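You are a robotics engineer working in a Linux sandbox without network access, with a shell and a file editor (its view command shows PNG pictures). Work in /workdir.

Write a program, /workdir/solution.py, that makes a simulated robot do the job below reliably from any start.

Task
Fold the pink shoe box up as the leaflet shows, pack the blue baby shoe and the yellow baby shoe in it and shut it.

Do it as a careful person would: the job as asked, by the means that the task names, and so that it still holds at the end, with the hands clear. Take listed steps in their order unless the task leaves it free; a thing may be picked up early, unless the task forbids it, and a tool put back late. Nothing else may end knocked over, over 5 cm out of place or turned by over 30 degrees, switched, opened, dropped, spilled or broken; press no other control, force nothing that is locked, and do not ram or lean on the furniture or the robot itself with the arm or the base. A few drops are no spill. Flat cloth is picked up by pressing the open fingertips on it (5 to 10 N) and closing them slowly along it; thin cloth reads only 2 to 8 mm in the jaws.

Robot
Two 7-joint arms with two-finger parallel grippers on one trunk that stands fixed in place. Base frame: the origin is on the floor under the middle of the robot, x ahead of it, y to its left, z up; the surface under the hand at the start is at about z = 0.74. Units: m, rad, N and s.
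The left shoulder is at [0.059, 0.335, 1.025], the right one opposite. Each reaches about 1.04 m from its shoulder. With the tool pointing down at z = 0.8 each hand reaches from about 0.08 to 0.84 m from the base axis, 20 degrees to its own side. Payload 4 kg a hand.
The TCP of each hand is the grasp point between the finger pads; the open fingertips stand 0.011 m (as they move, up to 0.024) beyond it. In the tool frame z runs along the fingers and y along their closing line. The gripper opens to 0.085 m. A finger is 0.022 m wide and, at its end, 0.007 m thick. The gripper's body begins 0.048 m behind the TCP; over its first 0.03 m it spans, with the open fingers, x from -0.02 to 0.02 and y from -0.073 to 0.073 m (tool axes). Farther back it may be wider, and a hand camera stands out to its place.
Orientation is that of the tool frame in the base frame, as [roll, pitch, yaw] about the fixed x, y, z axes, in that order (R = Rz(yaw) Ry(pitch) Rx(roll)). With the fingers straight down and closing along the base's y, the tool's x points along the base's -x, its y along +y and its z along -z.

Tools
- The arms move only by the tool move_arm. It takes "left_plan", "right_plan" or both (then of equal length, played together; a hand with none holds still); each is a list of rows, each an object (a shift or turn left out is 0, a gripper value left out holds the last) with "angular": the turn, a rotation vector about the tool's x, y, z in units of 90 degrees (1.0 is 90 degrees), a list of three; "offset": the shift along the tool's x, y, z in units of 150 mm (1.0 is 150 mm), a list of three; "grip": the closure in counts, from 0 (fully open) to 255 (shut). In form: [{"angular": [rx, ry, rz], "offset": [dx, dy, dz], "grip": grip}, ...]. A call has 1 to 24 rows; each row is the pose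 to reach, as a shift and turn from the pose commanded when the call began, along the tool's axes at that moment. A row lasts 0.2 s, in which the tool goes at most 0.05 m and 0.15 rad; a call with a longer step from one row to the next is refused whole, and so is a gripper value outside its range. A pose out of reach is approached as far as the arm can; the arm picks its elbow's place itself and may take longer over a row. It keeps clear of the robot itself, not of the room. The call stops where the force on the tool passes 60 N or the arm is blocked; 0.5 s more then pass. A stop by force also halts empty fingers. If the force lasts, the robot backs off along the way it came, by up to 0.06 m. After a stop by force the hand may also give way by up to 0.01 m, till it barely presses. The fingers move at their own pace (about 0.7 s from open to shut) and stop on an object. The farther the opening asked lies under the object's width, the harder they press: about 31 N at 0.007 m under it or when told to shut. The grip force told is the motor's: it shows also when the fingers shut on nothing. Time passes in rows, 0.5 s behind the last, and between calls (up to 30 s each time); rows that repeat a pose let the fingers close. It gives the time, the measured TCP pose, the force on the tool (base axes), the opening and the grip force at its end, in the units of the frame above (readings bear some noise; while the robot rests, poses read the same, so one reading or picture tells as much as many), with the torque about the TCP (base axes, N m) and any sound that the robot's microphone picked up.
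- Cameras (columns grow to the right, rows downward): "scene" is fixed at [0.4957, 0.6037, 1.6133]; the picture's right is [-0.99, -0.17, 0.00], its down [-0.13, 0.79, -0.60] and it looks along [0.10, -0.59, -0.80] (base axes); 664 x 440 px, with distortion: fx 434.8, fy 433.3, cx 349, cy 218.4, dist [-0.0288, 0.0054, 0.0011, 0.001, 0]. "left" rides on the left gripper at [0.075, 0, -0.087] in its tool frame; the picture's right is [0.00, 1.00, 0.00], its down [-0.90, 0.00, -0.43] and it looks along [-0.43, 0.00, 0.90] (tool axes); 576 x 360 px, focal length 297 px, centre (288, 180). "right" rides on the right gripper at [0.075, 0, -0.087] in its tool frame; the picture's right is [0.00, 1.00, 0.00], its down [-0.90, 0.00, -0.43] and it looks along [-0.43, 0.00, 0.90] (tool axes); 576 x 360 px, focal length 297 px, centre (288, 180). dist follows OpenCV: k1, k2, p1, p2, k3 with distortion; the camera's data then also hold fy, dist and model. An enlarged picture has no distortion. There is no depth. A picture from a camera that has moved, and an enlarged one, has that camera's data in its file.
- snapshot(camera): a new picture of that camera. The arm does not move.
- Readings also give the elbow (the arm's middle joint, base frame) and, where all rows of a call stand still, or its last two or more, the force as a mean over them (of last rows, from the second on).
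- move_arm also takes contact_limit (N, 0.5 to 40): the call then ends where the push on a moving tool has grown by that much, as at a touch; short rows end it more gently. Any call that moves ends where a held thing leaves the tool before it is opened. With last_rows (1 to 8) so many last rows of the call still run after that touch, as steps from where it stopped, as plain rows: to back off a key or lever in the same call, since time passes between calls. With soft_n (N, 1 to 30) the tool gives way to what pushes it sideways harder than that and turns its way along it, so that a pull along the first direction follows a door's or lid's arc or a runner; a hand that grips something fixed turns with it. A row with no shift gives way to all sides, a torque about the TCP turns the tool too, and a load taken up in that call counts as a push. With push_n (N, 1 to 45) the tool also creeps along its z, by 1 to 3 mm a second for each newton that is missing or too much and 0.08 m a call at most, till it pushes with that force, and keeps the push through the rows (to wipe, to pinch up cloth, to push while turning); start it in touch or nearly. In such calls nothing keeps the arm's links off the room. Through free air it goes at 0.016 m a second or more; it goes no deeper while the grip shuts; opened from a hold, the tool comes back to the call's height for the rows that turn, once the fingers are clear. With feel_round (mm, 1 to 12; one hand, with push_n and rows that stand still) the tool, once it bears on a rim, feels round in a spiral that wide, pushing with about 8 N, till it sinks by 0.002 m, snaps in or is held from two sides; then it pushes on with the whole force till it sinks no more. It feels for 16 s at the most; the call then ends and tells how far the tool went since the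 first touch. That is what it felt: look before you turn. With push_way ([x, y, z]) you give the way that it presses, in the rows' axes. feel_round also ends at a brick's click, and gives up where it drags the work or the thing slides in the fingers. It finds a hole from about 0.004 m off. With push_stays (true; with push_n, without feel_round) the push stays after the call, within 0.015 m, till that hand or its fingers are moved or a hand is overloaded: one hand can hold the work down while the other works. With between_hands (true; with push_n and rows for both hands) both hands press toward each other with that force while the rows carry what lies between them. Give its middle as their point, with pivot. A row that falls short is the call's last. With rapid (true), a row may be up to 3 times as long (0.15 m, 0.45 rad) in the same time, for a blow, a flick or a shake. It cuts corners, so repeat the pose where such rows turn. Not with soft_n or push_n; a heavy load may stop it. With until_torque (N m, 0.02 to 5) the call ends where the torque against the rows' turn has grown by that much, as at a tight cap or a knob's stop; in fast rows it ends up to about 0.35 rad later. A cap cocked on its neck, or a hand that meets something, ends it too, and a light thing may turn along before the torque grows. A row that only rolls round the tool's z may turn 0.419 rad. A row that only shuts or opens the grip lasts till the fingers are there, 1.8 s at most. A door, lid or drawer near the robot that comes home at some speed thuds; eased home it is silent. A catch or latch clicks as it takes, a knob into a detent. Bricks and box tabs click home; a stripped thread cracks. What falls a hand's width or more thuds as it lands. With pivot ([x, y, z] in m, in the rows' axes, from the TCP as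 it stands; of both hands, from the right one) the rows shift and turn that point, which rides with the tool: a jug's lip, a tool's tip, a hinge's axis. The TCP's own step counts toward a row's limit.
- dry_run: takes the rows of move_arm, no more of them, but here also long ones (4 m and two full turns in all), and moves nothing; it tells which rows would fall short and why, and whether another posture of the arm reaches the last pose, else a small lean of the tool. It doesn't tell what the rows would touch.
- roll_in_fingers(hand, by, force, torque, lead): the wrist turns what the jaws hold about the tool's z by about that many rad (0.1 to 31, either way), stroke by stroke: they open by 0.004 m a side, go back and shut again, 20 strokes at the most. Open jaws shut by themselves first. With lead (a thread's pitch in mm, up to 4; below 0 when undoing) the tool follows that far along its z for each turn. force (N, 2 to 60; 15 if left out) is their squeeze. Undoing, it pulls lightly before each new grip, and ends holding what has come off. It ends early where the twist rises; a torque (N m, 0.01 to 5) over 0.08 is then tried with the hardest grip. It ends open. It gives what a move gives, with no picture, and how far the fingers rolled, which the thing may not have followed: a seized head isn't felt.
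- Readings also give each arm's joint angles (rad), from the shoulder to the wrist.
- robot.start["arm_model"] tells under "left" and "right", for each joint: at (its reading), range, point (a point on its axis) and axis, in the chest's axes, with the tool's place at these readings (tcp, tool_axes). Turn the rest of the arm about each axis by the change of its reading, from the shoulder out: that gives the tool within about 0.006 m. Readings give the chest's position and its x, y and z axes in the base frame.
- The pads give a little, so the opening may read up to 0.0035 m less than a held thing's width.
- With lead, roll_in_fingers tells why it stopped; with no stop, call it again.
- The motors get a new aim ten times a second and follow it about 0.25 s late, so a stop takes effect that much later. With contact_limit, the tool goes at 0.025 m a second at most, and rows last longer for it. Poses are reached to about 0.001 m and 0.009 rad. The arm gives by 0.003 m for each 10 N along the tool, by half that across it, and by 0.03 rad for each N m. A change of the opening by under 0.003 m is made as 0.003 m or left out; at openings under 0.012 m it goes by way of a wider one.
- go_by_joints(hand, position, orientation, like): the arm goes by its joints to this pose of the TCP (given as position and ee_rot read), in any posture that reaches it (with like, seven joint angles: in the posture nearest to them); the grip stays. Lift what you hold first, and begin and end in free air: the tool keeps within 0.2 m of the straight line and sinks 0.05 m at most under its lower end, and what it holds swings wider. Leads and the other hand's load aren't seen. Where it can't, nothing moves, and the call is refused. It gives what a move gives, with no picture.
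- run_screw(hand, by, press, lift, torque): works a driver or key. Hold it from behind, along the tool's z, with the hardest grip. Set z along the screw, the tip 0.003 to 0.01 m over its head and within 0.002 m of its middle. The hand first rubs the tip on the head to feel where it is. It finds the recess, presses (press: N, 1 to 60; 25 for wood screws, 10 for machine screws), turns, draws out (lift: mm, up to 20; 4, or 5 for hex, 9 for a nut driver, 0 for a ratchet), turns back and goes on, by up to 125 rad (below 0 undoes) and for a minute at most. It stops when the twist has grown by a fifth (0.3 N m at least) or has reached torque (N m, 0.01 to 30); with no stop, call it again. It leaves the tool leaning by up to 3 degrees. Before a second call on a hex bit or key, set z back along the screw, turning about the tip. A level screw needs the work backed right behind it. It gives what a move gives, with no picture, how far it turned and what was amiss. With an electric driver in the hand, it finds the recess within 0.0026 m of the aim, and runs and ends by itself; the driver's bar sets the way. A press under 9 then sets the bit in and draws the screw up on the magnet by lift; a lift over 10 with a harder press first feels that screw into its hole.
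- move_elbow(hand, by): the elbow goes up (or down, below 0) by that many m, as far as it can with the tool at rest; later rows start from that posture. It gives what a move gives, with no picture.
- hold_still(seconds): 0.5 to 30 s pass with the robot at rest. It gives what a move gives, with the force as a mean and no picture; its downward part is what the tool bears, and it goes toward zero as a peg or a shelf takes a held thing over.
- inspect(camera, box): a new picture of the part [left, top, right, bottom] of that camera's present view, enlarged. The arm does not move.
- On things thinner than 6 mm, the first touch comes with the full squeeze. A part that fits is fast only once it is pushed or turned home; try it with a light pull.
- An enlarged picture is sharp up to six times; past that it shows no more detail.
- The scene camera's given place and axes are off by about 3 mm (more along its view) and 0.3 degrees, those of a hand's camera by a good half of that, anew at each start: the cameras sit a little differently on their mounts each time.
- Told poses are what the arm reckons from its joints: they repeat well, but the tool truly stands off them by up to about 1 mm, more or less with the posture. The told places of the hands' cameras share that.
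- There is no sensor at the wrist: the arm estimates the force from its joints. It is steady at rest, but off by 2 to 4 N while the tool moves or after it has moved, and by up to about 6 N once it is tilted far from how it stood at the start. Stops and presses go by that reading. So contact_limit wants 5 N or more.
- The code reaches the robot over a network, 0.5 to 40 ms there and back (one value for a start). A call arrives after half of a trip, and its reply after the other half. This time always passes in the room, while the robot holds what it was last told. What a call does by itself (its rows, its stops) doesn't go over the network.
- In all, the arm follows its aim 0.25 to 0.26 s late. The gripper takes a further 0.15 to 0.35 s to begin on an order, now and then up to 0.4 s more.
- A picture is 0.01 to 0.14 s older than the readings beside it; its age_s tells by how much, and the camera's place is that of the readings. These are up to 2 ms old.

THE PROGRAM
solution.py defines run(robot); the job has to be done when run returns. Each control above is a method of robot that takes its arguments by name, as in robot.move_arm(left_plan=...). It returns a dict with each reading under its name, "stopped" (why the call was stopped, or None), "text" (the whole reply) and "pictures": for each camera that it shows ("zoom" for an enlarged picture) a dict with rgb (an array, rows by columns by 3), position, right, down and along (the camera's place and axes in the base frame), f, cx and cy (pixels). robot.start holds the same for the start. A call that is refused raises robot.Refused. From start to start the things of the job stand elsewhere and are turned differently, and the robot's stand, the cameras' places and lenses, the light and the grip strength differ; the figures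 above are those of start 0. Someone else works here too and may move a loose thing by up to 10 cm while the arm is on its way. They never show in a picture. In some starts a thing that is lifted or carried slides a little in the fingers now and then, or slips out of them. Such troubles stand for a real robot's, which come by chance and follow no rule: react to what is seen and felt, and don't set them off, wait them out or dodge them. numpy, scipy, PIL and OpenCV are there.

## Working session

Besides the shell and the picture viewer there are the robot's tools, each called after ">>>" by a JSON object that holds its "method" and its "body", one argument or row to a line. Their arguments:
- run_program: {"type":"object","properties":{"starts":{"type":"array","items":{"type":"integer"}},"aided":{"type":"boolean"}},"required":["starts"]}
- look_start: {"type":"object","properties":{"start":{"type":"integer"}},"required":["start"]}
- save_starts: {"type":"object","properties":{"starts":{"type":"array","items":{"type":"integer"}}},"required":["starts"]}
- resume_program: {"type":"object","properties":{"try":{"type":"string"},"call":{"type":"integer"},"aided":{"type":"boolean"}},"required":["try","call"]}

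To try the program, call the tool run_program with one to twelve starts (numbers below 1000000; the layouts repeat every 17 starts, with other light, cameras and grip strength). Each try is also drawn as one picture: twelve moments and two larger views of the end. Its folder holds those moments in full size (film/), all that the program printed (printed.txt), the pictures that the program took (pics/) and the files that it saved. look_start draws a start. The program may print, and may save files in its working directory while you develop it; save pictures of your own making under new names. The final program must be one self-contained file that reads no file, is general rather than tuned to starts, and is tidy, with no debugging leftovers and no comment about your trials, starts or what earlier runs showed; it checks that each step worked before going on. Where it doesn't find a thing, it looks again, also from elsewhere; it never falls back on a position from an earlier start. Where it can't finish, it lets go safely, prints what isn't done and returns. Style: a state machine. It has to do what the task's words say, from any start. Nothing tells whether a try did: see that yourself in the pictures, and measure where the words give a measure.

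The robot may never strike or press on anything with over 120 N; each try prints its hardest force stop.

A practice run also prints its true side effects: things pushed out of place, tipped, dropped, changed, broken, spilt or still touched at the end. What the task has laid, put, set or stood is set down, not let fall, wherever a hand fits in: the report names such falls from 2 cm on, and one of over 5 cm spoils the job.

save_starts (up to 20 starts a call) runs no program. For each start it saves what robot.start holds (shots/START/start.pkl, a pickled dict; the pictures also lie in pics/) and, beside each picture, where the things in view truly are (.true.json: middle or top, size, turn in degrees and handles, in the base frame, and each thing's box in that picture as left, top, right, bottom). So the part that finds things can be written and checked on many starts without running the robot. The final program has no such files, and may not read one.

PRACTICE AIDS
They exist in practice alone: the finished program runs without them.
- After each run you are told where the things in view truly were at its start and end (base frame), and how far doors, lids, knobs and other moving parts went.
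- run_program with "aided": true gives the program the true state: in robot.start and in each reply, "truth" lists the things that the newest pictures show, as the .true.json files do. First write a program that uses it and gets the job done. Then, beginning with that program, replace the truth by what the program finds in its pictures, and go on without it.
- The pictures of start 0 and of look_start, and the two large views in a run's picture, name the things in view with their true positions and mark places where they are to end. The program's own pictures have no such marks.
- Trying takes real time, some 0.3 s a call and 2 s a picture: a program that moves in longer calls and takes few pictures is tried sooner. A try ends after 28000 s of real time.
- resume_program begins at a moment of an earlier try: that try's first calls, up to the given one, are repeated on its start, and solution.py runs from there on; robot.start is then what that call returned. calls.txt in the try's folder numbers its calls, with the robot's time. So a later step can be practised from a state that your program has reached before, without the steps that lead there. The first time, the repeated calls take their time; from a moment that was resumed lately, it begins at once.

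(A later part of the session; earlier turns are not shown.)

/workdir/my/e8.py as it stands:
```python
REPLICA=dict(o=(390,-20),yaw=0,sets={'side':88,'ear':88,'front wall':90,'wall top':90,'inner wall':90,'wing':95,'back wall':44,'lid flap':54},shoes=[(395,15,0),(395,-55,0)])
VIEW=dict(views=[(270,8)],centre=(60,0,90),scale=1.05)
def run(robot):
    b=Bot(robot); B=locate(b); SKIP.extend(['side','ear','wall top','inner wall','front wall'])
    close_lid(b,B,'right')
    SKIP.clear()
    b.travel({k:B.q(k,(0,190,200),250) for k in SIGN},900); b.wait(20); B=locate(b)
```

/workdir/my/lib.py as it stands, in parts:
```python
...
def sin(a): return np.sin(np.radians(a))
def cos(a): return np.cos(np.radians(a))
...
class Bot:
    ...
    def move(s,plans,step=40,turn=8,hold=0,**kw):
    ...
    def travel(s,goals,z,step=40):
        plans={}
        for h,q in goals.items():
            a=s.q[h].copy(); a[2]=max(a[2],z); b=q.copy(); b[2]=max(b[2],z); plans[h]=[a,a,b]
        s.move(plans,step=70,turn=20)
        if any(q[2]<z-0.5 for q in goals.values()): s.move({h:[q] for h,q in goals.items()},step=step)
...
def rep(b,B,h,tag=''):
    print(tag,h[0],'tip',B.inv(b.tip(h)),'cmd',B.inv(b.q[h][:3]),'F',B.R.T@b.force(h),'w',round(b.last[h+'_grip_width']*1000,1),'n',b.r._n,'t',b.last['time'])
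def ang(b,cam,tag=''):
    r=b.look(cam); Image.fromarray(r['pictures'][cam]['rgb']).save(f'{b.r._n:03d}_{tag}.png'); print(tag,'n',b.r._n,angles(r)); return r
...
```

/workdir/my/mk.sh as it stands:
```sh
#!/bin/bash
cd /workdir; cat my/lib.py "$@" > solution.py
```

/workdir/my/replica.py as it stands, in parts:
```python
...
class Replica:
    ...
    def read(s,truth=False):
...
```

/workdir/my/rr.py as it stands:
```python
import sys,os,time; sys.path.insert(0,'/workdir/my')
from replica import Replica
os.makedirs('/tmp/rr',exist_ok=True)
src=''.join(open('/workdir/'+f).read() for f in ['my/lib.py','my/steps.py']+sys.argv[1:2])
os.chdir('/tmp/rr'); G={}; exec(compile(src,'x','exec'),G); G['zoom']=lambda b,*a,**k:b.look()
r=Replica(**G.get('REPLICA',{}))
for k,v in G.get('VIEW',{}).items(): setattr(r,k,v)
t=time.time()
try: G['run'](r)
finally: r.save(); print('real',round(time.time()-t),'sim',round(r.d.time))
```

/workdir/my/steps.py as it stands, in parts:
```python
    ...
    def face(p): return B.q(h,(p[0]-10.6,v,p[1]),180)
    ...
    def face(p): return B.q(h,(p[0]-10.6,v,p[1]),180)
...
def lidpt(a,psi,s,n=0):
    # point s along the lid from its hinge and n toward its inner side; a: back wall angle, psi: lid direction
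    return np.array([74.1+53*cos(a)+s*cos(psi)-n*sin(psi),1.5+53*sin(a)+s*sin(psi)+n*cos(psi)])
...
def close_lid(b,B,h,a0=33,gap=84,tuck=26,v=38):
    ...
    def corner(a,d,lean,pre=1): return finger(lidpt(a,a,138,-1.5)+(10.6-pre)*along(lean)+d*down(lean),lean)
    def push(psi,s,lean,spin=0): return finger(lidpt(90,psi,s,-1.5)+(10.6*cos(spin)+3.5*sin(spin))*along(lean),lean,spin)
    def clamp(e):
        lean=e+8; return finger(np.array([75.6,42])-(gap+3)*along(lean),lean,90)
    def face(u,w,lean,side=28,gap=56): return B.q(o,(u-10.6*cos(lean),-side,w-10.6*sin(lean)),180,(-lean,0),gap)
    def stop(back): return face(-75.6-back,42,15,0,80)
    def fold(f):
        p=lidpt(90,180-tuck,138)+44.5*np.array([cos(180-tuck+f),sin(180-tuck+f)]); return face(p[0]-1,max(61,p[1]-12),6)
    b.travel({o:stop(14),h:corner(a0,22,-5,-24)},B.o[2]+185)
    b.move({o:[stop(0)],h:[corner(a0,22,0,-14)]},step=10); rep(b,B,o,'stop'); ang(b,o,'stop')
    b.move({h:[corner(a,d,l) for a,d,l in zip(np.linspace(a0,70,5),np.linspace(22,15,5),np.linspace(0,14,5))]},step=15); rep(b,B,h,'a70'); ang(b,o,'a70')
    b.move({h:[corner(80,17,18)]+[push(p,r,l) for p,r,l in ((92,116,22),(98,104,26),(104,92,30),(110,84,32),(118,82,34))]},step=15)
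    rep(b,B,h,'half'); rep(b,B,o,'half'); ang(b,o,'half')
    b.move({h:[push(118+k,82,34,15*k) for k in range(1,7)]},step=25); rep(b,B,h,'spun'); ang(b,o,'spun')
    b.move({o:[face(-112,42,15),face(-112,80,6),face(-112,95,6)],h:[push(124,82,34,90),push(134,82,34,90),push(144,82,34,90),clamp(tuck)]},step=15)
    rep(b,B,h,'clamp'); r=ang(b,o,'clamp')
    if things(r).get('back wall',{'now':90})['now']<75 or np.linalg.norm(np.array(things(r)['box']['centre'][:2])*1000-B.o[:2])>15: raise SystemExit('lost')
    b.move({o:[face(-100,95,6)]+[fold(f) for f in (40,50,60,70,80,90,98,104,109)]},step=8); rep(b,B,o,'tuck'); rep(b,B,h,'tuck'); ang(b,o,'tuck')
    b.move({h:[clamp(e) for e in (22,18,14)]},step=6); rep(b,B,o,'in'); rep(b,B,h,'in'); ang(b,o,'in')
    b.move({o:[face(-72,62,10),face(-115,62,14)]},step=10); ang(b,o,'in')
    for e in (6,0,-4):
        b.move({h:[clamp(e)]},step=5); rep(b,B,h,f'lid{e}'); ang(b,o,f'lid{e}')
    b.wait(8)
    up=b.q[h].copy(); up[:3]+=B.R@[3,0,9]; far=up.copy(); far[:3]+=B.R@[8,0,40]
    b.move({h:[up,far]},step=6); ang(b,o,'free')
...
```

View /workdir/my/t.png

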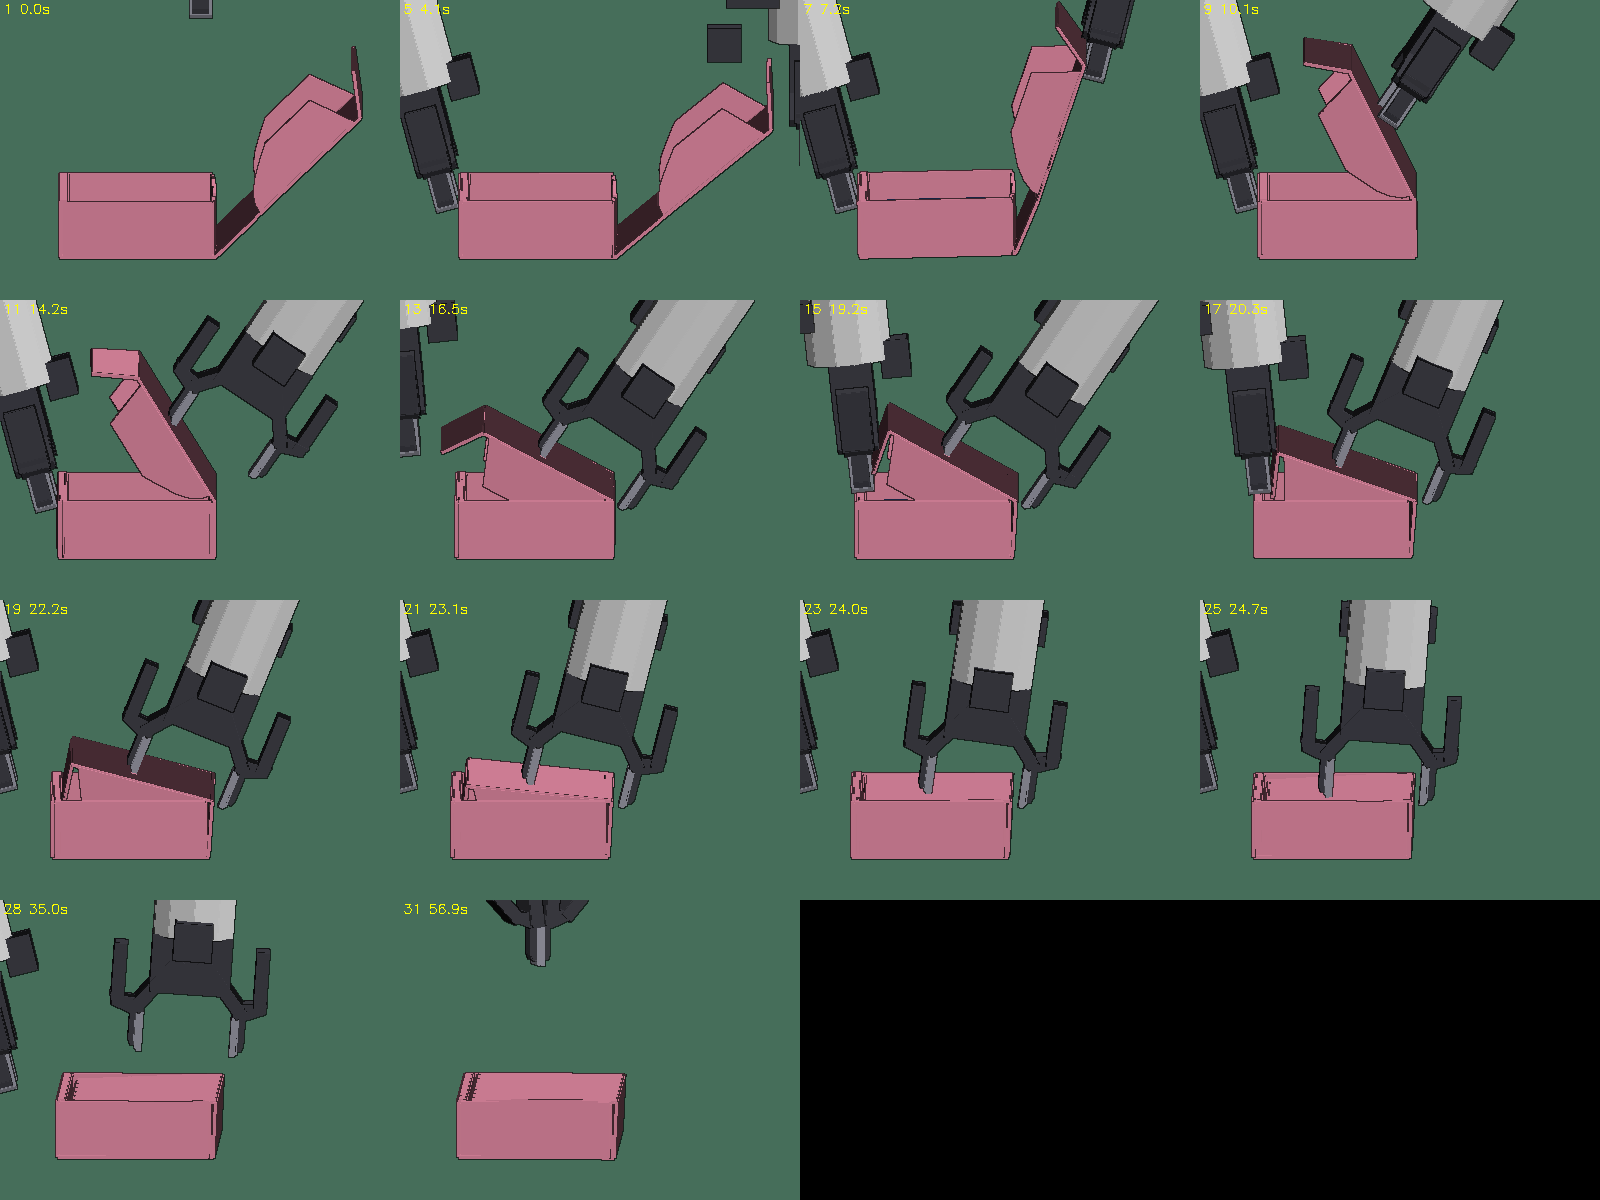

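```bash
cd /workdir && python3 - <<'EOF'
s=open('my/steps.py').read()
s=s.replace("def face(u,w,lean,side=28,gap=56)","def face(u,w,lean,side=0,gap=76)")
s=s.replace("return face(p[0]-1,max(61,p[1]-12),6)","return face(p[0]-1,max(61,p[1]-12),14)")
s=s.replace("[face(-112,42,15),face(-112,80,6),face(-112,95,6)]","[face(-112,42,15),face(-112,80,14),face(-112,95,14)]")
s=s.replace("[face(-100,95,6)]","[face(-100,95,14)]")
s=s.replace("[face(-72,62,10),face(-115,62,14)]","[face(-72,62,14),face(-115,62,14)]")
open('my/steps.py','w').write(s)
EOF
python3 my/rr.py my/e8.py | tail -22
```

```text
spun r tip [ 70.7 -38.7  96.7] cmd [ 69.7 -38.   96.2] F [ 1.4 -0.9  1.2] w 83.9 n 10 t 14.2
spun n 11 back_wall=90 Llid_wing=95 lid=31 lid_flap=54 Rlid_wing=95 | box [0.389, -0.019, 0.741] -89.9 tilt 0
clamp r tip [ 41.7 -38.3  66.3] cmd [ 40.8 -38.   65.5] F [ 1.2 -0.4  1.8] w 84.0 n 12 t 16.3
clamp n 13 back_wall=90 Llid_wing=95 lid=62 lid_flap=54 Rlid_wing=95 | box [0.387, -0.018, 0.741] -90.2 tilt 0
tuck l tip [-70.8   0.   57.8] cmd [-66.6   0.   58.4] F [-5.4  0.1 -1.4] w 76.0 n 14 t 19.0
tuck r tip [ 44.9 -38.   69.1] cmd [ 40.8 -38.   65.5] F [ 5.5 -0.   8.3] w 84.0 n 14 t 19.0
tuck n 15 back_wall=87 Llid_wing=95 lid=62 lid_flap=94 Rlid_wing=95 | box [0.386, -0.019, 0.741] -90.1 tilt 0
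     . 16 Rpadm>lid:37
in l tip [-76.    0.4  57. ] cmd [-66.6   0.   58.4] F [-12.1   0.6  -3.2] w 76.0 n 16 t 20.1
in r tip [ 46.6 -37.4  72. ] cmd [ 36.7 -38.   57.7] F [13.3  0.7 32.4] w 84.1 n 16 t 20.1
in n 17 back_wall=85 Llid_wing=95 lid=67 lid_flap=92 Rlid_wing=95 | box [0.383, -0.017, 0.741] -90.1 tilt 0
in n 19 back_wall=90 Llid_wing=95 lid=75 lid_flap=51 Rlid_wing=95 | box [0.382, -0.018, 0.741] -89.7 tilt 0
lid6 r tip [ 35.4 -38.6  53.1] cmd [ 34.8 -38.   52.2] F [ 0.8 -0.8  2.2] w 84.0 n 20 t 22.9
lid6 n 21 back_wall=90 Llid_wing=95 lid=84 lid_flap=51 Rlid_wing=95 | box [0.382, -0.018, 0.741] -89.8 tilt 0
lid0 r tip [ 36.1 -39.1  51.9] cmd [ 34.  -38.   47.8] F [ 2.8 -1.4  9.5] w 83.8 n 22 t 23.8
lid0 n 23 back_wall=91 Llid_wing=95 lid=87 lid_flap=14 Rlid_wing=95 | box [0.383, -0.019, 0.741] -89.8 tilt 0
lid-4 r tip [ 36.3 -40.9  52.8] cmd [ 33.7 -38.   44.9] F [ 3.6 -3.8 18.3] w 83.8 n 24 t 24.5
lid-4 n 25 back_wall=90 Llid_wing=95 lid=88 Rlid_wing=95 | box [0.383, -0.021, 0.741] -89.2 tilt 0
free n 28 back_wall=84 Llid_wing=95 lid=67 lid_flap=9 Rlid_wing=95 | box [0.386, -0.025, 0.741] -90.5 tilt 0
     . 29 Rbackm>lid:1 Rbackm>lid flap:0
locate left [386.2 -25.8] -1.0 back_wall=54 front_wall=90 inner_wall=90 Lback_ear=88 Lfront_ear=90 Llid_wing=95 Lside=90 lid=54 lid_flap=9 Rback_ear=88 Rfront_ear=90 Rlid_wing=95 Rside=90 wall_top=90 | box [0.386, -0.026, 0.741] -91.0 tilt 0 n 31
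real 14 sim 57
```

```bash
cd /workdir && python3 - <<'EOF'
s=open('my/steps.py').read()
a=s.index("    def fold(f):"); b=s.index("    b.travel({o:stop(14)")
s=s[:a]+'''    def fold(e,f,pre=0,r=26):
        d=180-e+f; p=lidpt(90,180-e,138)+r*np.array([cos(d),sin(d)])+1.5*np.array([sin(d),-cos(d)])
        return face(p[0]+pre*cos(e-15),p[1]-pre*sin(e-15),15)
'''+s[b:]
s=s.replace("[face(-112,42,15),face(-112,80,14),face(-112,95,14)]","[face(-112,42,15),face(-112,80,15),face(-105,135,15)]")
a=s.index("    b.move({o:[face(-100,95,14)]"); b=s.index("    for e in (6,0,-4):")
s=s[:a]+'''    b.move({o:[fold(tuck,20)]+[fold(tuck,f,max(0,f-60)*0.17) for f in (40,55,65,75,85,95,102,108)]},step=8); rep(b,B,o,'tuck'); rep(b,B,h,'tuck'); ang(b,o,'tuck')
    b.move({h:[clamp(e) for e in (22,18,14)],o:[fold(e,108,8) for e in (23,19,15)]},step=6); rep(b,B,o,'in'); rep(b,B,h,'in'); ang(b,o,'in')
    b.move({o:[fold(15,108,-8),face(-115,70,15)]},step=10); ang(b,o,'in')
'''+s[b:]
open('my/steps.py','w').write(s)
EOF
python3 my/rr.py my/e8.py | tail -22
```

```text
half l tip [-86.3  -0.   39.4] cmd [-85.8   0.   39.3] F [-0.6 -0.   0.3] w 80.0 n 8 t 10.1
half n 9 back_wall=91 Llid_wing=95 lid=26 lid_flap=54 Rlid_wing=95 | box [0.389, -0.02, 0.741] -90.0 tilt 0
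spun r tip [ 70.7 -38.7  96.7] cmd [ 69.7 -38.   96.2] F [ 1.4 -0.9  1.2] w 83.9 n 10 t 14.2
spun n 11 back_wall=90 Llid_wing=95 lid=31 lid_flap=54 Rlid_wing=95 | box [0.389, -0.019, 0.741] -89.9 tilt 0
clamp r tip [ 41.7 -38.2  66.3] cmd [ 40.8 -38.   65.5] F [ 1.2 -0.3  1.8] w 84.0 n 12 t 16.9
clamp n 13 back_wall=90 Llid_wing=95 lid=62 lid_flap=54 Rlid_wing=95 | box [0.387, -0.018, 0.741] -90.3 tilt 0
tuck l tip [-62.   -0.2  86.1] cmd [-57.3   0.   85.2] F [-6.1 -0.3  2.2] w 76.0 n 14 t 20.2
tuck r tip [ 44.4 -38.1  65.8] cmd [ 40.8 -38.   65.5] F [ 4.5 -0.1  0.5] w 84.4 n 14 t 20.2
tuck n 15 back_wall=85 Llid_wing=95 lid=70 lid_flap=104 Rlid_wing=95 | box [0.39, -0.019, 0.741] -90.2 tilt 0
in l tip [-66.5  -0.4  60.8] cmd [-61.6   0.   61.4] F [-6.3 -0.5 -1.4] w 76.0 n 16 t 21.9
in r tip [ 41.3 -38.4  59.6] cmd [ 36.7 -38.   57.7] F [ 6.  -0.6  4.2] w 84.1 n 16 t 21.9
in n 17 back_wall=86 Llid_wing=95 lid=79 lid_flap=102 Rlid_wing=95 | box [0.392, -0.02, 0.741] -90.3 tilt 0
in n 19 back_wall=86 Llid_wing=95 lid=80 lid_flap=93 Rlid_wing=95 | box [0.389, -0.02, 0.741] -90.1 tilt 0
lid6 r tip [ 35.9 -38.4  53.1] cmd [ 34.8 -38.   52.2] F [ 1.4 -0.5  2.2] w 83.9 n 20 t 24.7
lid6 n 21 back_wall=87 Llid_wing=95 lid=88 lid_flap=90 Rlid_wing=95 | box [0.388, -0.02, 0.741] -90.2 tilt 0
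lid0 r tip [ 34.9 -38.4  48.6] cmd [ 34.  -38.   47.8] F [ 1.2 -0.5  1.9] w 83.9 n 22 t 25.6
lid0 n 23 back_wall=87 Llid_wing=95 lid=93 lid_flap=85 Rlid_wing=95 | box [0.388, -0.02, 0.741] -90.3 tilt 0
lid-4 r tip [ 35.4 -38.7  48.2] cmd [ 33.7 -38.   44.9] F [ 2.2 -1.   7.6] w 83.8 n 24 t 26.3
lid-4 n 25 back_wall=88 Llid_wing=95 lid=95 lid_flap=83 Rlid_wing=95 | box [0.389, -0.02, 0.741] -90.5 tilt 0
free n 28 back_wall=88 Llid_wing=95 lid=95 lid_flap=83 Rlid_wing=95 | box [0.39, -0.023, 0.741] -90.3 tilt 0
locate left [391.7 -24.1] -0.5 back_wall=87 front_wall=90 inner_wall=90 Lback_ear=89 Lfront_ear=90 Llid_wing=95 Lside=90 lid=92 lid_flap=86 Rback_ear=89 Rfront_ear=90 Rlid_wing=95 Rside=90 wall_top=90 | box [0.392, -0.024, 0.741] -90.5 tilt 0 n 31
real 13 sim 58
```

```bash
cd /workdir && sed -i 's/max(0,f-60)\*0.17/max(0,f-60)*0.21/; s/fold(e,108,8)/fold(e,108,10)/' my/steps.py && my/mk.sh my/steps.py my/e8.py
```

```text
(no output)
```

>>> {"method": "resume_program", "body": {
  "try": "030_start0",
  "call": 146,
  "aided": true
}}

```text
start 0: the program crashed; ended at 336 s after 14 calls; force stops 0; side effects: shoe box lid is still touched; picture: runs/032_start0/film.png
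truly, at the start (base frame, m): pink shoe box middle [0.545, -0.054, 0.741], turned -51.0 degrees; blue baby shoe middle [0.525, 0.328, 0.755], turned 90.0 degrees; pink shoe box inside top [0.546, -0.053, 0.743], turned -51.0 degrees; yellow baby shoe middle [0.461, -0.306, 0.755], turned 69.0 degrees; pink shoe box left back ear middle [0.546, 0.105, 0.741], turned to 0.0 degrees (shut 90.0, open 0.0); pink shoe box left lid wing middle [0.631, 0.158, 0.741], turned to 0.0 degrees (shut 90.0, open 0.0); pink shoe box left side middle [0.468, 0.042, 0.741], turned to 0.0 degrees (shut 90.0, open 0.0); pink shoe box right front ear middle [0.544, -0.213, 0.741], turned to -0.0 degrees (shut 90.0, open 0.0); pink shoe box back wall middle [0.624, 0.009, 0.741], turned to -0.0 degrees (shut 90.0, open 0.0); pink shoe box lid middle [0.698, 0.069, 0.741], turned to 0.0 degrees (shut 90.0, open 0.0); pink shoe box inner wall middle [0.42, -0.154, 0.741], turned to 0.0 degrees (shut 90.0, open 0.0); pink shoe box wall top middle [0.443, -0.136, 0.741], turned to -0.0 degrees (shut 90.0, open 0.0); pink shoe box front wall middle [0.466, -0.117, 0.741], turned to -0.0 degrees (shut 90.0, open 0.0); pink shoe box left front ear middle [0.39, -0.02, 0.741], turned to -0.0 degrees (shut 90.0, open 0.0); pink shoe box right side middle [0.622, -0.15, 0.741], turned to 0.0 degrees (shut 90.0, open 0.0); pink shoe box lid flap middle [0.77, 0.125, 0.741], turned to 0.0 degrees (shut 90.0, open 0.0)
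truly, at the end (base frame, m): pink shoe box middle [0.296, 0.009, 0.742], turned -107.0 degrees; blue baby shoe middle [0.308, 0.04, 0.76], turned -17.0 degrees; pink shoe box inside top [0.297, 0.009, 0.743], turned -107.0 degrees; yellow baby shoe middle [0.289, -0.026, 0.758], turned 164.0 degrees; pink shoe box lid middle [0.398, -0.026, 0.867], turned to 16.9 degrees (shut 90.0, open 0.0); pink shoe box back wall middle [0.377, -0.016, 0.775], turned to 56.7 degrees (shut 90.0, open 0.0); pink shoe box right back ear middle [0.342, -0.076, 0.775], turned to 87.4 degrees (shut 90.0, open 0.0); pink shoe box right lid wing middle [0.354, -0.107, 0.87], turned to 95.7 degrees (shut 90.0, open 0.0); pink shoe box wall top middle [0.222, 0.03, 0.785], turned to 93.3 degrees (shut 90.0, open 0.0); pink shoe box left back ear middle [0.38, 0.053, 0.78], turned to 87.4 degrees (shut 90.0, open 0.0); pink shoe box lid flap middle [0.392, -0.028, 0.951], turned to 53.9 degrees (shut 90.0, open 0.0); pink shoe box right side middle [0.265, -0.083, 0.764], turned to 89.6 degrees (shut 90.0, open 0.0); pink shoe box inner wall middle [0.229, 0.028, 0.759], turned to 85.9 degrees (shut 90.0, open 0.0); pink shoe box left lid wing middle [0.405, 0.066, 0.877], turned to 93.2 degrees (shut 90.0, open 0.0); pink shoe box front wall middle [0.222, 0.031, 0.759], turned to 89.5 degrees (shut 90.0, open 0.0); pink shoe box left side middle [0.32, 0.102, 0.772], turned to 89.6 degrees (shut 90.0, open 0.0)
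truly, parts that move: pink shoe box left back ear turns from 90 (shut) to 0 (open) degrees: 0 at the start, 0 to 90 on the way, 87.4 at the end; pink shoe box left lid wing turns from 90 (shut) to 0 (open) degrees: 0 at the start, 0 to 93.2 on the way, 93.2 at the end; pink shoe box left side turns from 90 (shut) to 0 (open) degrees: 0 at the start, 0 to 89.6 on the way, 89.6 at the end; pink shoe box right front ear turns from 90 (shut) to 0 (open) degrees: -0 at the start, -0 to -0 on the way, -0 at the end; pink shoe box back wall turns from 90 (shut) to 0 (open) degrees: -0 at the start, -0 to 90.5 on the way, 56.7 at the end; pink shoe box lid turns from 90 (shut) to 0 (open) degrees: 0 at the start, -2 to 34.3 on the way, 16.9 at the end; pink shoe box inner wall turns from 90 (shut) to 0 (open) degrees: 0 at the start, 0 to 85.9 on the way, 85.9 at the end; pink shoe box wall top turns from 90 (shut) to 0 (open) degrees: -0 at the start, -0 to 93.3 on the way, 93.3 at the end
locate left [391.  -20.4] -1.8 back_wall=36 front_wall=90 inner_wall=86 Llid_wing=93 Lside=90 lid=-2 lid_flap=54 Rlid_wing=96 Rside=90 wall_top=93 | box [0.391, -0.02, 0.741] -92.0 tilt 0 n 3
stop l tip [-84.7   0.3  39.8] cmd [-85.8  -0.   39.3] F [-0.7 -1.4 -1.8] w 80.9 n 6 t 322.1
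stop n 7 back_wall=36 Llid_wing=93 lid=-2 lid_flap=54 Rlid_wing=96 | box [0.393, -0.02, 0.741] -92.0 tilt 0
a70 r tip [145.6   6.6 162.7] cmd [146.5   7.  163.6] F [0.6 1.2 0.5] w 84.0 n 8 t 325.4
a70 n 9 back_wall=68 Llid_wing=93 lid=4 lid_flap=54 Rlid_wing=96 | box [0.393, -0.02, 0.742] -92.0 tilt 1
half r tip [ 45.1   6.2 121.2] cmd [ 45.7   7.  121.7] F [3.4 0.4 1.2] w 84.0 n 10 t 328.5
half l tip [-85.2   0.3  39.9] cmd [-85.8  -0.   39.3] F [-2.  -1.2 -1.1] w 80.9 n 10 t 328.5
half n 11 back_wall=90 Llid_wing=93 lid=29 lid_flap=54 Rlid_wing=96 | box [0.392, -0.02, 0.742] -92.0 tilt 0
spun r tip [ 69.5 -38.5  96.3] cmd [ 69.7 -38.   96.2] F [1.6 2.8 1.7] w 84.0 n 12 t 332.8
spun n 13 back_wall=90 Llid_wing=93 lid=34 lid_flap=54 Rlid_wing=96 | box [0.392, -0.019, 0.741] -92.0 tilt 0
clamp r tip [ 40.  -38.8  65.2] cmd [ 40.8 -38.   65.5] F [1.5 1.2 0.6] w 84.0 n 14 t 335.7
clamp n 15 back_wall=57 Llid_wing=93 lid=17 lid_flap=54 Rlid_wing=96 | box [0.296, 0.009, 0.742] -107.0 tilt 8
lost
```

View /workdir/runs/032_start0/film.png

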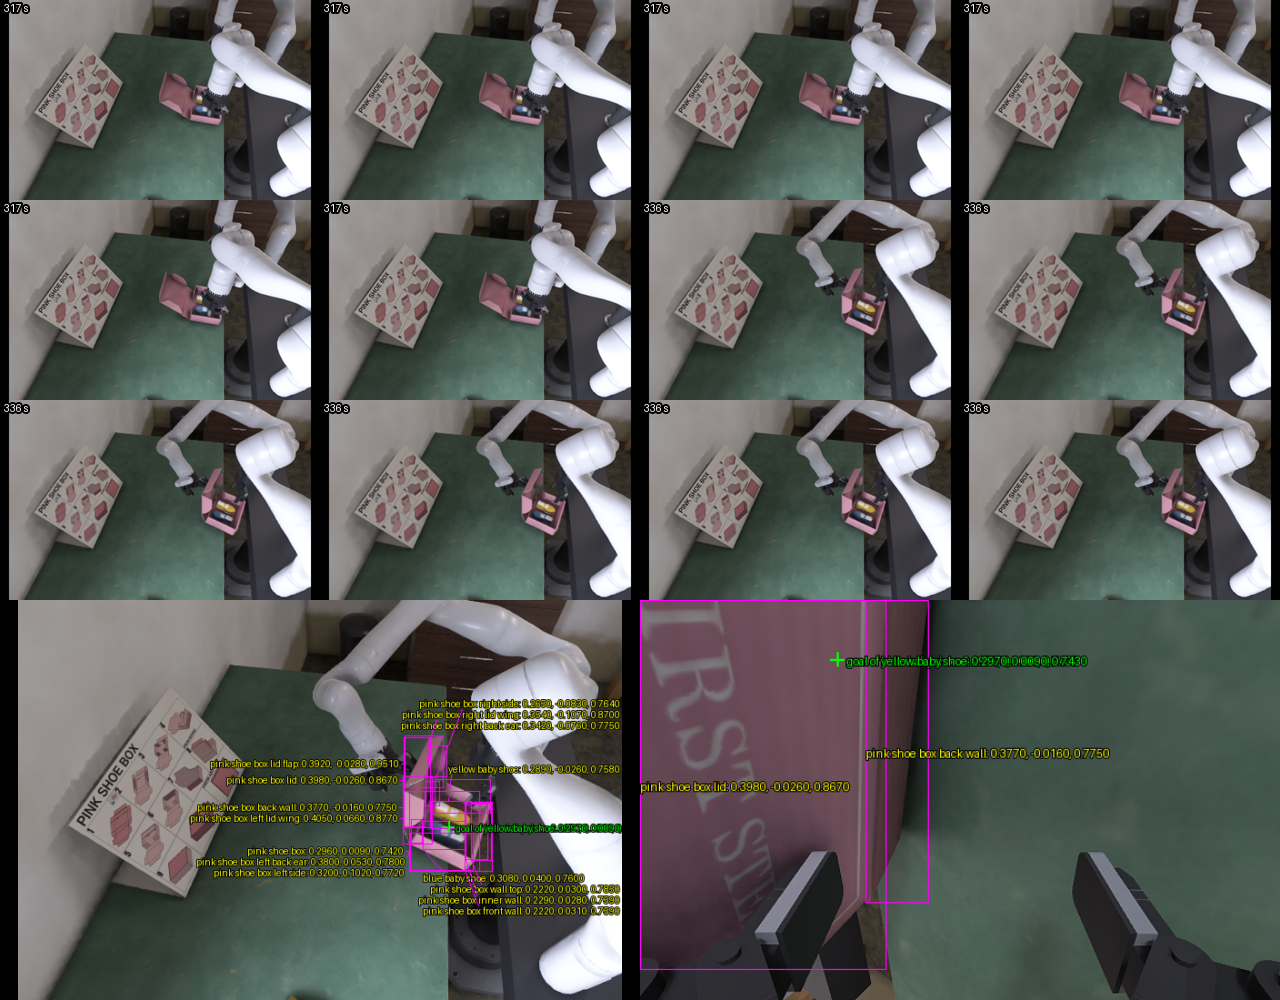

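```bash
cd /workdir && python3 - <<'EOF'
s=open('my/steps.py').read()
s=s.replace("def stop(back): return face(-75.6-back,42,15,0,80)","def stop(back): return face(-75.6-back,40,35)")
a=s.index("    b.move({o:[face(-112,42,15)"); b=s.index("    rep(b,B,h,'clamp')")
s=s[:a]+'''    b.move({h:[push(124,82,34,90),push(134,82,34,90),push(144,82,34,90),clamp(tuck)]},step=15); ang(b,o,'low')
    b.move({o:[face(-112,50,35),face(-118,100,25),face(-105,135,15)]},step=25)
'''+s[b:]
open('my/steps.py','w').write(s)
EOF
python3 my/rr.py my/e8.py | tail -32
```

```text
   [click]
locate left [390. -20.] 0.0 back_wall=44 front_wall=90 inner_wall=90 Lfront_ear=88 Llid_wing=95 Lside=88 lid_flap=54 Rfront_ear=88 Rlid_wing=95 Rside=88 wall_top=90 | box [0.39, -0.02, 0.742] -90.0 tilt 0 n 1
stop l tip [-84.3  -0.   33.9] cmd [-84.3   0.   33.9] F [ 0. -0.  0.] w 76.0 n 4 t 4.1
stop n 5 back_wall=40 Llid_wing=95 lid_flap=54 Rlid_wing=95 | box [0.39, -0.02, 0.741] -90.2 tilt 0
     . 6 Rinnerp>lid flap:0
a70 r tip [147.    7.1 163.6] cmd [146.5   7.  163.6] F [ 0.6  0.2 -0.1] w 84.0 n 6 t 7.2
a70 n 7 back_wall=66 Llid_wing=95 lid=4 lid_flap=54 Rlid_wing=95 | box [0.39, -0.02, 0.743] -90.3 tilt 1
half r tip [ 46.8   7.  122.4] cmd [ 45.7   7.  121.7] F [ 1.5 -0.1  1.6] w 84.0 n 8 t 10.1
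half l tip [-84.8  -0.   34. ] cmd [-84.3   0.   33.9] F [-0.6 -0.   0.3] w 76.0 n 8 t 10.1
half n 9 back_wall=91 Llid_wing=95 lid=26 lid_flap=54 Rlid_wing=95 | box [0.389, -0.02, 0.741] -90.0 tilt 0
spun r tip [ 70.8 -38.6  96.7] cmd [ 69.7 -38.   96.2] F [ 1.4 -0.8  1.1] w 83.9 n 10 t 14.2
spun n 11 back_wall=90 Llid_wing=95 lid=31 lid_flap=54 Rlid_wing=95 | box [0.389, -0.019, 0.741] -89.9 tilt 0
low n 13 back_wall=91 Llid_wing=95 lid=62 lid_flap=54 Rlid_wing=95 | box [0.389, -0.019, 0.741] -90.0 tilt 0
clamp r tip [ 41.5 -38.2  66.3] cmd [ 40.8 -38.   65.5] F [ 0.9 -0.3  1.7] w 84.0 n 14 t 17.4
clamp n 15 back_wall=90 Llid_wing=95 lid=62 lid_flap=54 Rlid_wing=95 | box [0.389, -0.019, 0.741] -90.2 tilt 0
tuck l tip [-60.2  -0.2  85.6] cmd [-55.4   0.   84.8] F [-6.3 -0.3  1.9] w 76.0 n 16 t 20.7
tuck r tip [ 44.9 -38.3  65.9] cmd [ 40.8 -38.   65.5] F [ 5.2 -0.4  0.7] w 84.4 n 16 t 20.7
tuck n 17 back_wall=85 Llid_wing=95 lid=70 lid_flap=107 Rlid_wing=95 | box [0.391, -0.019, 0.741] -90.2 tilt 0
in l tip [-64.5  -0.3  60.7] cmd [-59.6   0.   61.4] F [-6.3 -0.4 -1.8] w 76.0 n 18 t 22.4
in r tip [ 41.3 -38.4  59.8] cmd [ 36.7 -38.   57.7] F [ 6.  -0.6  4.7] w 84.1 n 18 t 22.4
in n 19 back_wall=86 Llid_wing=95 lid=79 lid_flap=107 Rlid_wing=95 | box [0.392, -0.02, 0.741] -90.3 tilt 0
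in n 21 back_wall=86 Llid_wing=95 lid=80 lid_flap=93 Rlid_wing=95 | box [0.389, -0.02, 0.741] -90.1 tilt 0
lid6 r tip [ 35.9 -38.4  53.1] cmd [ 34.8 -38.   52.2] F [ 1.4 -0.5  2.1] w 83.9 n 22 t 25.2
lid6 n 23 back_wall=87 Llid_wing=95 lid=88 lid_flap=90 Rlid_wing=95 | box [0.388, -0.02, 0.741] -90.2 tilt 0
lid0 r tip [ 34.9 -38.4  48.6] cmd [ 34.  -38.   47.8] F [ 1.2 -0.5  1.8] w 83.9 n 24 t 26.1
lid0 n 25 back_wall=87 Llid_wing=95 lid=93 lid_flap=85 Rlid_wing=95 | box [0.388, -0.02, 0.741] -90.3 tilt 0
lid-4 r tip [ 35.3 -38.8  48.2] cmd [ 33.7 -38.   44.9] F [ 2.2 -1.   7.6] w 83.8 n 26 t 26.8
lid-4 n 27 back_wall=88 Llid_wing=95 lid=95 lid_flap=83 Rlid_wing=95 | box [0.389, -0.021, 0.741] -90.4 tilt 0
free n 30 back_wall=88 Llid_wing=95 lid=95 lid_flap=83 Rlid_wing=95 | box [0.39, -0.023, 0.741] -90.3 tilt 0
locate left [391.3 -24. ] -0.4 back_wall=87 front_wall=90 inner_wall=90 Lback_ear=89 Lfront_ear=90 Llid_wing=95 Lside=90 lid=92 lid_flap=87 Rback_ear=89 Rfront_ear=90 Rlid_wing=95 Rside=90 wall_top=90 | box [0.391, -0.024, 0.741] -90.4 tilt 0 n 33
real 13 sim 59
```

```bash
cd /workdir && my/mk.sh my/steps.py my/e8.py
```

```text
(no output)
```

>>> {"method": "resume_program", "body": {
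  "try": "030_start0",
  "call": 146,
  "aided": true
}}

```text
start 0: the program ran to its end; ended at 382 s after 34 calls; force stops 0; side effects: none; picture: runs/033_start0/film.png
truly, at the start (base frame, m): pink shoe box middle [0.545, -0.054, 0.741], turned -51.0 degrees; blue baby shoe middle [0.525, 0.328, 0.755], turned 90.0 degrees; pink shoe box inside top [0.546, -0.053, 0.743], turned -51.0 degrees; yellow baby shoe middle [0.461, -0.306, 0.755], turned 69.0 degrees; pink shoe box left back ear middle [0.546, 0.105, 0.741], turned to 0.0 degrees (shut 90.0, open 0.0); pink shoe box left lid wing middle [0.631, 0.158, 0.741], turned to 0.0 degrees (shut 90.0, open 0.0); pink shoe box left side middle [0.468, 0.042, 0.741], turned to 0.0 degrees (shut 90.0, open 0.0); pink shoe box right front ear middle [0.544, -0.213, 0.741], turned to -0.0 degrees (shut 90.0, open 0.0); pink shoe box back wall middle [0.624, 0.009, 0.741], turned to -0.0 degrees (shut 90.0, open 0.0); pink shoe box lid middle [0.698, 0.069, 0.741], turned to 0.0 degrees (shut 90.0, open 0.0); pink shoe box inner wall middle [0.42, -0.154, 0.741], turned to 0.0 degrees (shut 90.0, open 0.0); pink shoe box wall top middle [0.443, -0.136, 0.741], turned to -0.0 degrees (shut 90.0, open 0.0); pink shoe box front wall middle [0.466, -0.117, 0.741], turned to -0.0 degrees (shut 90.0, open 0.0); pink shoe box left front ear middle [0.39, -0.02, 0.741], turned to -0.0 degrees (shut 90.0, open 0.0); pink shoe box right side middle [0.622, -0.15, 0.741], turned to 0.0 degrees (shut 90.0, open 0.0); pink shoe box lid flap middle [0.77, 0.125, 0.741], turned to 0.0 degrees (shut 90.0, open 0.0)
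truly, at the end (base frame, m): pink shoe box middle [0.389, -0.02, 0.741], turned -92.0 degrees; pink shoe box right side middle [0.385, -0.116, 0.768], turned to 89.6 degrees (shut 90.0, open 0.0); pink shoe box right lid wing middle [0.389, -0.11, 0.771], turned to 95.3 degrees (shut 90.0, open 0.0); pink shoe box left side middle [0.393, 0.077, 0.768], turned to 89.6 degrees (shut 90.0, open 0.0); pink shoe box left lid wing middle [0.397, 0.071, 0.771], turned to 93.2 degrees (shut 90.0, open 0.0); pink shoe box right back ear middle [0.457, -0.09, 0.768], turned to 89.5 degrees (shut 90.0, open 0.0); pink shoe box left back ear middle [0.463, 0.044, 0.768], turned to 89.5 degrees (shut 90.0, open 0.0); pink shoe box lid middle [0.395, -0.02, 0.791], turned to 94.0 degrees (shut 90.0, open 0.0); pink shoe box wall top middle [0.318, -0.017, 0.794], turned to 93.3 degrees (shut 90.0, open 0.0); pink shoe box back wall middle [0.464, -0.023, 0.768], turned to 88.7 degrees (shut 90.0, open 0.0); pink shoe box front wall middle [0.315, -0.017, 0.768], turned to 89.5 degrees (shut 90.0, open 0.0)
truly, parts that move: pink shoe box left back ear turns from 90 (shut) to 0 (open) degrees: 0 at the start, 0 to 90 on the way, 89.5 at the end; pink shoe box left lid wing turns from 90 (shut) to 0 (open) degrees: 0 at the start, 0 to 93.2 on the way, 93.2 at the end; pink shoe box left side turns from 90 (shut) to 0 (open) degrees: 0 at the start, 0 to 89.6 on the way, 89.6 at the end; pink shoe box right front ear turns from 90 (shut) to 0 (open) degrees: -0 at the start, -0 to -0 on the way, -0 at the end; pink shoe box back wall turns from 90 (shut) to 0 (open) degrees: -0 at the start, -0 to 90.5 on the way, 88.7 at the end; pink shoe box lid turns from 90 (shut) to 0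 (open) degrees: 0 at the start, -2 to 94 on the way, 94 at the end; pink shoe box inner wall turns from 90 (shut) to 0 (open) degrees: 0 at the start, 0 to 86 on the way, 86 at the end; pink shoe box wall top turns from 90 (shut) to 0 (open) degrees: -0 at the start, -0 to 93.3 on the way, 93.3 at the end
d=4 lid_flap=54 Rlid_wing=96 | box [0.393, -0.02, 0.742] -92.0 tilt 1
half r tip [ 45.2   6.8 121.5] cmd [ 45.7   7.  121.7] F [3.3 1.7 1.7] w 84.3 n 10 t 328.5
half l tip [-84.3  -0.1  34.8] cmd [-84.3  -0.   33.9] F [-0.6 -1.3 -2.1] w 76.7 n 10 t 328.5
half n 11 back_wall=90 Llid_wing=93 lid=29 lid_flap=54 Rlid_wing=96 | box [0.392, -0.02, 0.741] -92.0 tilt 0
spun r tip [ 69.6 -38.3  96.3] cmd [ 69.7 -38.   96.2] F [1.7 3.  1.7] w 84.0 n 12 t 332.8
spun n 13 back_wall=90 Llid_wing=93 lid=34 lid_flap=54 Rlid_wing=96 | box [0.392, -0.02, 0.741] -92.0 tilt 0
low n 15 back_wall=90 Llid_wing=93 lid=64 lid_flap=54 Rlid_wing=96 | box [0.392, -0.02, 0.742] -92.0 tilt 0
clamp r tip [ 40.4 -38.2  66. ] cmd [ 40.8 -38.   65.5] F [1.1 1.  3.2] w 84.3 n 16 t 336.3
clamp n 17 back_wall=90 Llid_wing=93 lid=64 lid_flap=54 Rlid_wing=96 | box [0.391, -0.02, 0.741] -92.0 tilt 0
tuck l tip [-57.3  -0.3  86. ] cmd [-55.4  -0.   84.8] F [-5.  -1.4 -0.7] w 77.3 n 18 t 339.8
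tuck r tip [ 43.4 -38.6  65.3] cmd [ 40.8 -38.   65.5] F [ 6.2  1.2 -0.3] w 84.8 n 18 t 339.8
tuck n 19 back_wall=85 Llid_wing=93 lid=71 lid_flap=118 Rlid_wing=96 | box [0.392, -0.02, 0.741] -92.0 tilt 0
in l tip [-62.2  -0.4  61. ] cmd [-59.6   0.   61.4] F [-5.  -1.  -0.2] w 76.7 n 20 t 341.8
in r tip [ 39.3 -38.6  58.5] cmd [ 36.7 -38.   57.7] F [6.9 1.7 2.7] w 85.1 n 20 t 341.8
in n 21 back_wall=86 Llid_wing=93 lid=80 lid_flap=118 Rlid_wing=95 | box [0.392, -0.02, 0.741] -92.0 tilt 0
in n 23 back_wall=89 Llid_wing=93 lid=78 lid_flap=96 Rlid_wing=95 | box [0.39, -0.02, 0.741] -92.0 tilt 0
lid6 r tip [ 33.9 -38.7  52.1] cmd [ 34.8 -38.   52.2] F [3.  2.5 2. ] w 84.0 n 24 t 345.0
lid6 n 25 back_wall=89 Llid_wing=93 lid=86 lid_flap=93 Rlid_wing=95 | box [0.389, -0.02, 0.741] -92.0 tilt 0
lid0 r tip [ 33.2 -38.7  47.8] cmd [ 34.  -38.   47.8] F [1.5 1.1 3.1] w 84.0 n 26 t 346.1
lid0 n 27 back_wall=89 Llid_wing=93 lid=92 lid_flap=88 Rlid_wing=95 | box [0.389, -0.02, 0.741] -92.0 tilt 0
lid-4 r tip [ 32.2 -38.2  48.4] cmd [ 33.7 -38.   44.9] F [ 1.  -1.2  7.9] w 85.1 n 28 t 347.2
lid-4 n 29 back_wall=89 Llid_wing=93 lid=94 lid_flap=86 Rlid_wing=95 | box [0.389, -0.02, 0.741] -92.0 tilt 0
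free n 32 back_wall=89 Llid_wing=93 lid=94 lid_flap=86 Rlid_wing=95 | box [0.389, -0.02, 0.741] -92.0 tilt 0
locate left [389.  -19.8] -2.4 back_wall=89 front_wall=90 inner_wall=86 Lback_ear=90 Llid_wing=93 Lside=90 lid=94 lid_flap=86 Rback_ear=90 Rlid_wing=95 Rside=90 wall_top=93 | box [0.389, -0.02, 0.741] -92.0 tilt 0 n 35
```

```bash
cd /workdir && grep -n TEXT runs/033_start0/printed.txt; cp my/steps.py my/steps_033.py; cat runs/033_start0/log.txt | tail -34 | cut -c1-170
```

```text
4 319.8 l q [292.8 -17.2 925.  178.2 -35.    1.1  76. ] F [ 2.3  0.4 -1.2] el [ 280.9  191.1 1355. ] j [ 34  39 -71 118  72  82  43]
4 319.8 r q [662.6 -22.1 925.  178.2  -5.    0.2  84. ] F [0.6 1.3 0.6] el [ 426.9 -253.1 1216.1] j [ 13  64 -61  40  56  91 131]
5 321.2 l q [292.8 -17.2 773.9 178.2 -35.    1.1  76. ] F [ 1.4 -0.4 -1.8] el [ 316.1   86.  1253. ] j [ 45  58 -56 125  92  78  20]
5 321.2 r q [662.6 -22.1 825.4 178.2  -5.    0.2  84. ] F [1.  2.4 0. ] el [ 446.1 -269.8 1181.9] j [ 10  69 -59  50  58  79 126]
6 322.2 l q [306.8 -17.7 773.9 178.2 -35.    1.1  76. ] F [-0.1 -1.1 -2.3] el [ 323.   96. 1255.] j [ 43  58 -55 124  93  77  22]
6 322.2 r q [650.8 -21.7 822.3 178.2   0.    0.   84. ] F [0.9 1.2 0.1] el [ 449.  -261.1 1170. ] j [ 11  71 -60  45  55  84 129]
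8 325.4 l q [306.8 -17.7 773.9 178.2 -35.    1.1  76. ] F [ 0.  -1.3 -2.3] el [ 323.   96. 1255.] j [ 43  58 -55 124  93  77  22]
8 325.4 r q [537.7 -18.1 903.6 178.2  14.   -0.4  84. ] F [1.  1.2 0. ] el [ 433.1 -278.2 1211.8] j [  9  64 -66  50  43  97 123]
10 328.5 l q [306.8 -17.7 773.9 178.2 -35.    1.1  76. ] F [-0.6 -1.3 -2.1] el [ 323.   96. 1255.] j [ 43  58 -55 124  93  77  22]
10 328.5 r q [436.9 -14.9 861.7 178.2  34.   -1.1  84. ] F [3.4 1.6 1.7] el [ 455.9 -289.1 1161. ] j [  7  72 -68  57  33 100 119]
12 332.8 l q [306.8 -17.7 773.9 178.2 -35.    1.1  76. ] F [-0.6 -1.2 -2.3] el [ 323.   96. 1255.] j [ 43  58 -55 124  93  77  22]
12 332.8 r q [459.4 -60.6 836.2  88.2  34.   -1.1  84. ] F [1.8 2.9 1.7] el [ 440.1 -291.1 1200.9] j [  7  66 -46  59  19  94  44]
14 334.3 l q [306.8 -17.7 773.9 178.2 -35.    1.1  76. ] F [-0.9 -1.  -2.1] el [ 323.   96. 1255.] j [ 43  58 -55 124  93  77  22]
14 334.3 r q [430.5 -59.7 805.5  88.2  34.   -1.1  84. ] F [3.2 1.  2.6] el [ 441.9 -300.  1198. ] j [  6  66 -47  67  20  87  41]
16 336.3 l q [275.8 -16.7 872.3 178.2 -15.    0.5  76. ] F [ 0.6 -1.7 -2.3] el [ 350.   226.8 1312.1] j [ 21  48 -78 114  66  73  55]
16 336.3 r q [430.5 -59.7 805.5  88.2  34.   -1.1  84. ] F [1.1 1.  3.2] el [ 442.  -300.1 1199.1] j [  6  66 -47  67  20  86  41]
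18 339.8 l q [335.6 -18.6 824.8 178.2 -15.    0.5  76. ] F [-5.  -1.2 -0.7] el [ 385.2  233.9 1275. ] j [ 18  54 -72 112  74  70  59]
18 339.8 r q [430.5 -59.7 805.5  88.2  34.   -1.1  84. ] F [ 6.2  1.  -0.3] el [ 442.  -300.9 1200. ] j [  6  66 -47  67  20  86  41]
20 341.8 l q [331.5 -18.5 801.4 178.2 -15.    0.5  76. ] F [-5.  -0.8 -0.2] el [ 390.1  221.9 1262.8] j [ 20  56 -69 114  78  68  56]
20 341.8 r q [426.4 -59.6 797.7  88.2  22.   -0.7  84. ] F [7.  1.5 2.7] el [ 415.9 -304.  1247.8] j [  5  59 -46  80  25  72  36]
22 343.9 l q [265.8 -16.4 807.3 178.2 -15.    0.5  76. ] F [ 2.3 -0.3 -0.1] el [ 364.1  187.  1278.1] j [ 27  54 -71 119  76  69  45]
22 343.9 r q [426.4 -59.6 797.7  88.2  22.   -0.7  84. ] F [3.1 1.8 3.3] el [ 415.9 -304.  1247.8] j [  5  59 -46  81  25  72  36]
24 345.0 l q [265.8 -16.4 807.3 178.2 -15.    0.5  76. ] F [ 2.5 -0.7 -0.1] el [ 365.   188.1 1278.2] j [ 27  54 -71 119  76  69  45]
24 345.0 r q [424.6 -59.5 792.2  88.2  14.   -0.4  84. ] F [3.1 2.4 2. ] el [ 395.  -298.9 1277.9] j [  6  54 -44  89  29  62  31]
26 346.1 l q [265.8 -16.4 807.3 178.2 -15.    0.5  76. ] F [ 2.1 -0.6 -0.1] el [ 365.   188.1 1278.2] j [ 27  54 -71 119  76  69  45]
26 346.1 r q [423.8 -59.5 787.8  88.2   8.   -0.3  84. ] F [1.5 1.1 3.1] el [ 378.  -290.8 1298.1] j [  8  50 -42  95  32  55  26]
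28 347.2 l q [265.8 -16.4 807.3 178.2 -15.    0.5  76. ] F [ 2.  -0.3  0.1] el [ 365.   188.1 1278.2] j [ 27  54 -71 119  76  69  45]
28 347.2 r q [423.5 -59.5 784.9  88.2   4.   -0.1  84. ] F [ 1.  -1.2  7.9] el [ 364.8 -284.9 1311. ] j [ 10  48 -41  99  34  50  23]
31 358.2 l q [265.8 -16.4 807.3 178.2 -15.    0.5  76. ] F [ 1.8 -0.7  0.2] el [ 365.   188.1 1278.2] j [ 27  54 -71 119  76  69  45]
31 358.2 r q [434.5 -59.8 833.9  88.2   4.   -0.1  84. ] F [ 2.1  0.1 -0.4] el [ 347.8 -297.  1329.9] j [  8  44 -43  95  31  57  27]
33 360.9 l q [397.1 169.5 940.  248.2   0.    0.    0. ] F [ 1.9 -1.4 -2.5] el [ 265.   435.2 1377.1] j [-25  34 -76 105  35  70  50]
33 360.9 r q [ 384.9 -210.3  940.   108.2    0.     0.     0. ] F [ 1.8  2.  -0.1] el [ 190.1 -409.1 1416.9] j [-28  22 -63 109  22  63  64]
```

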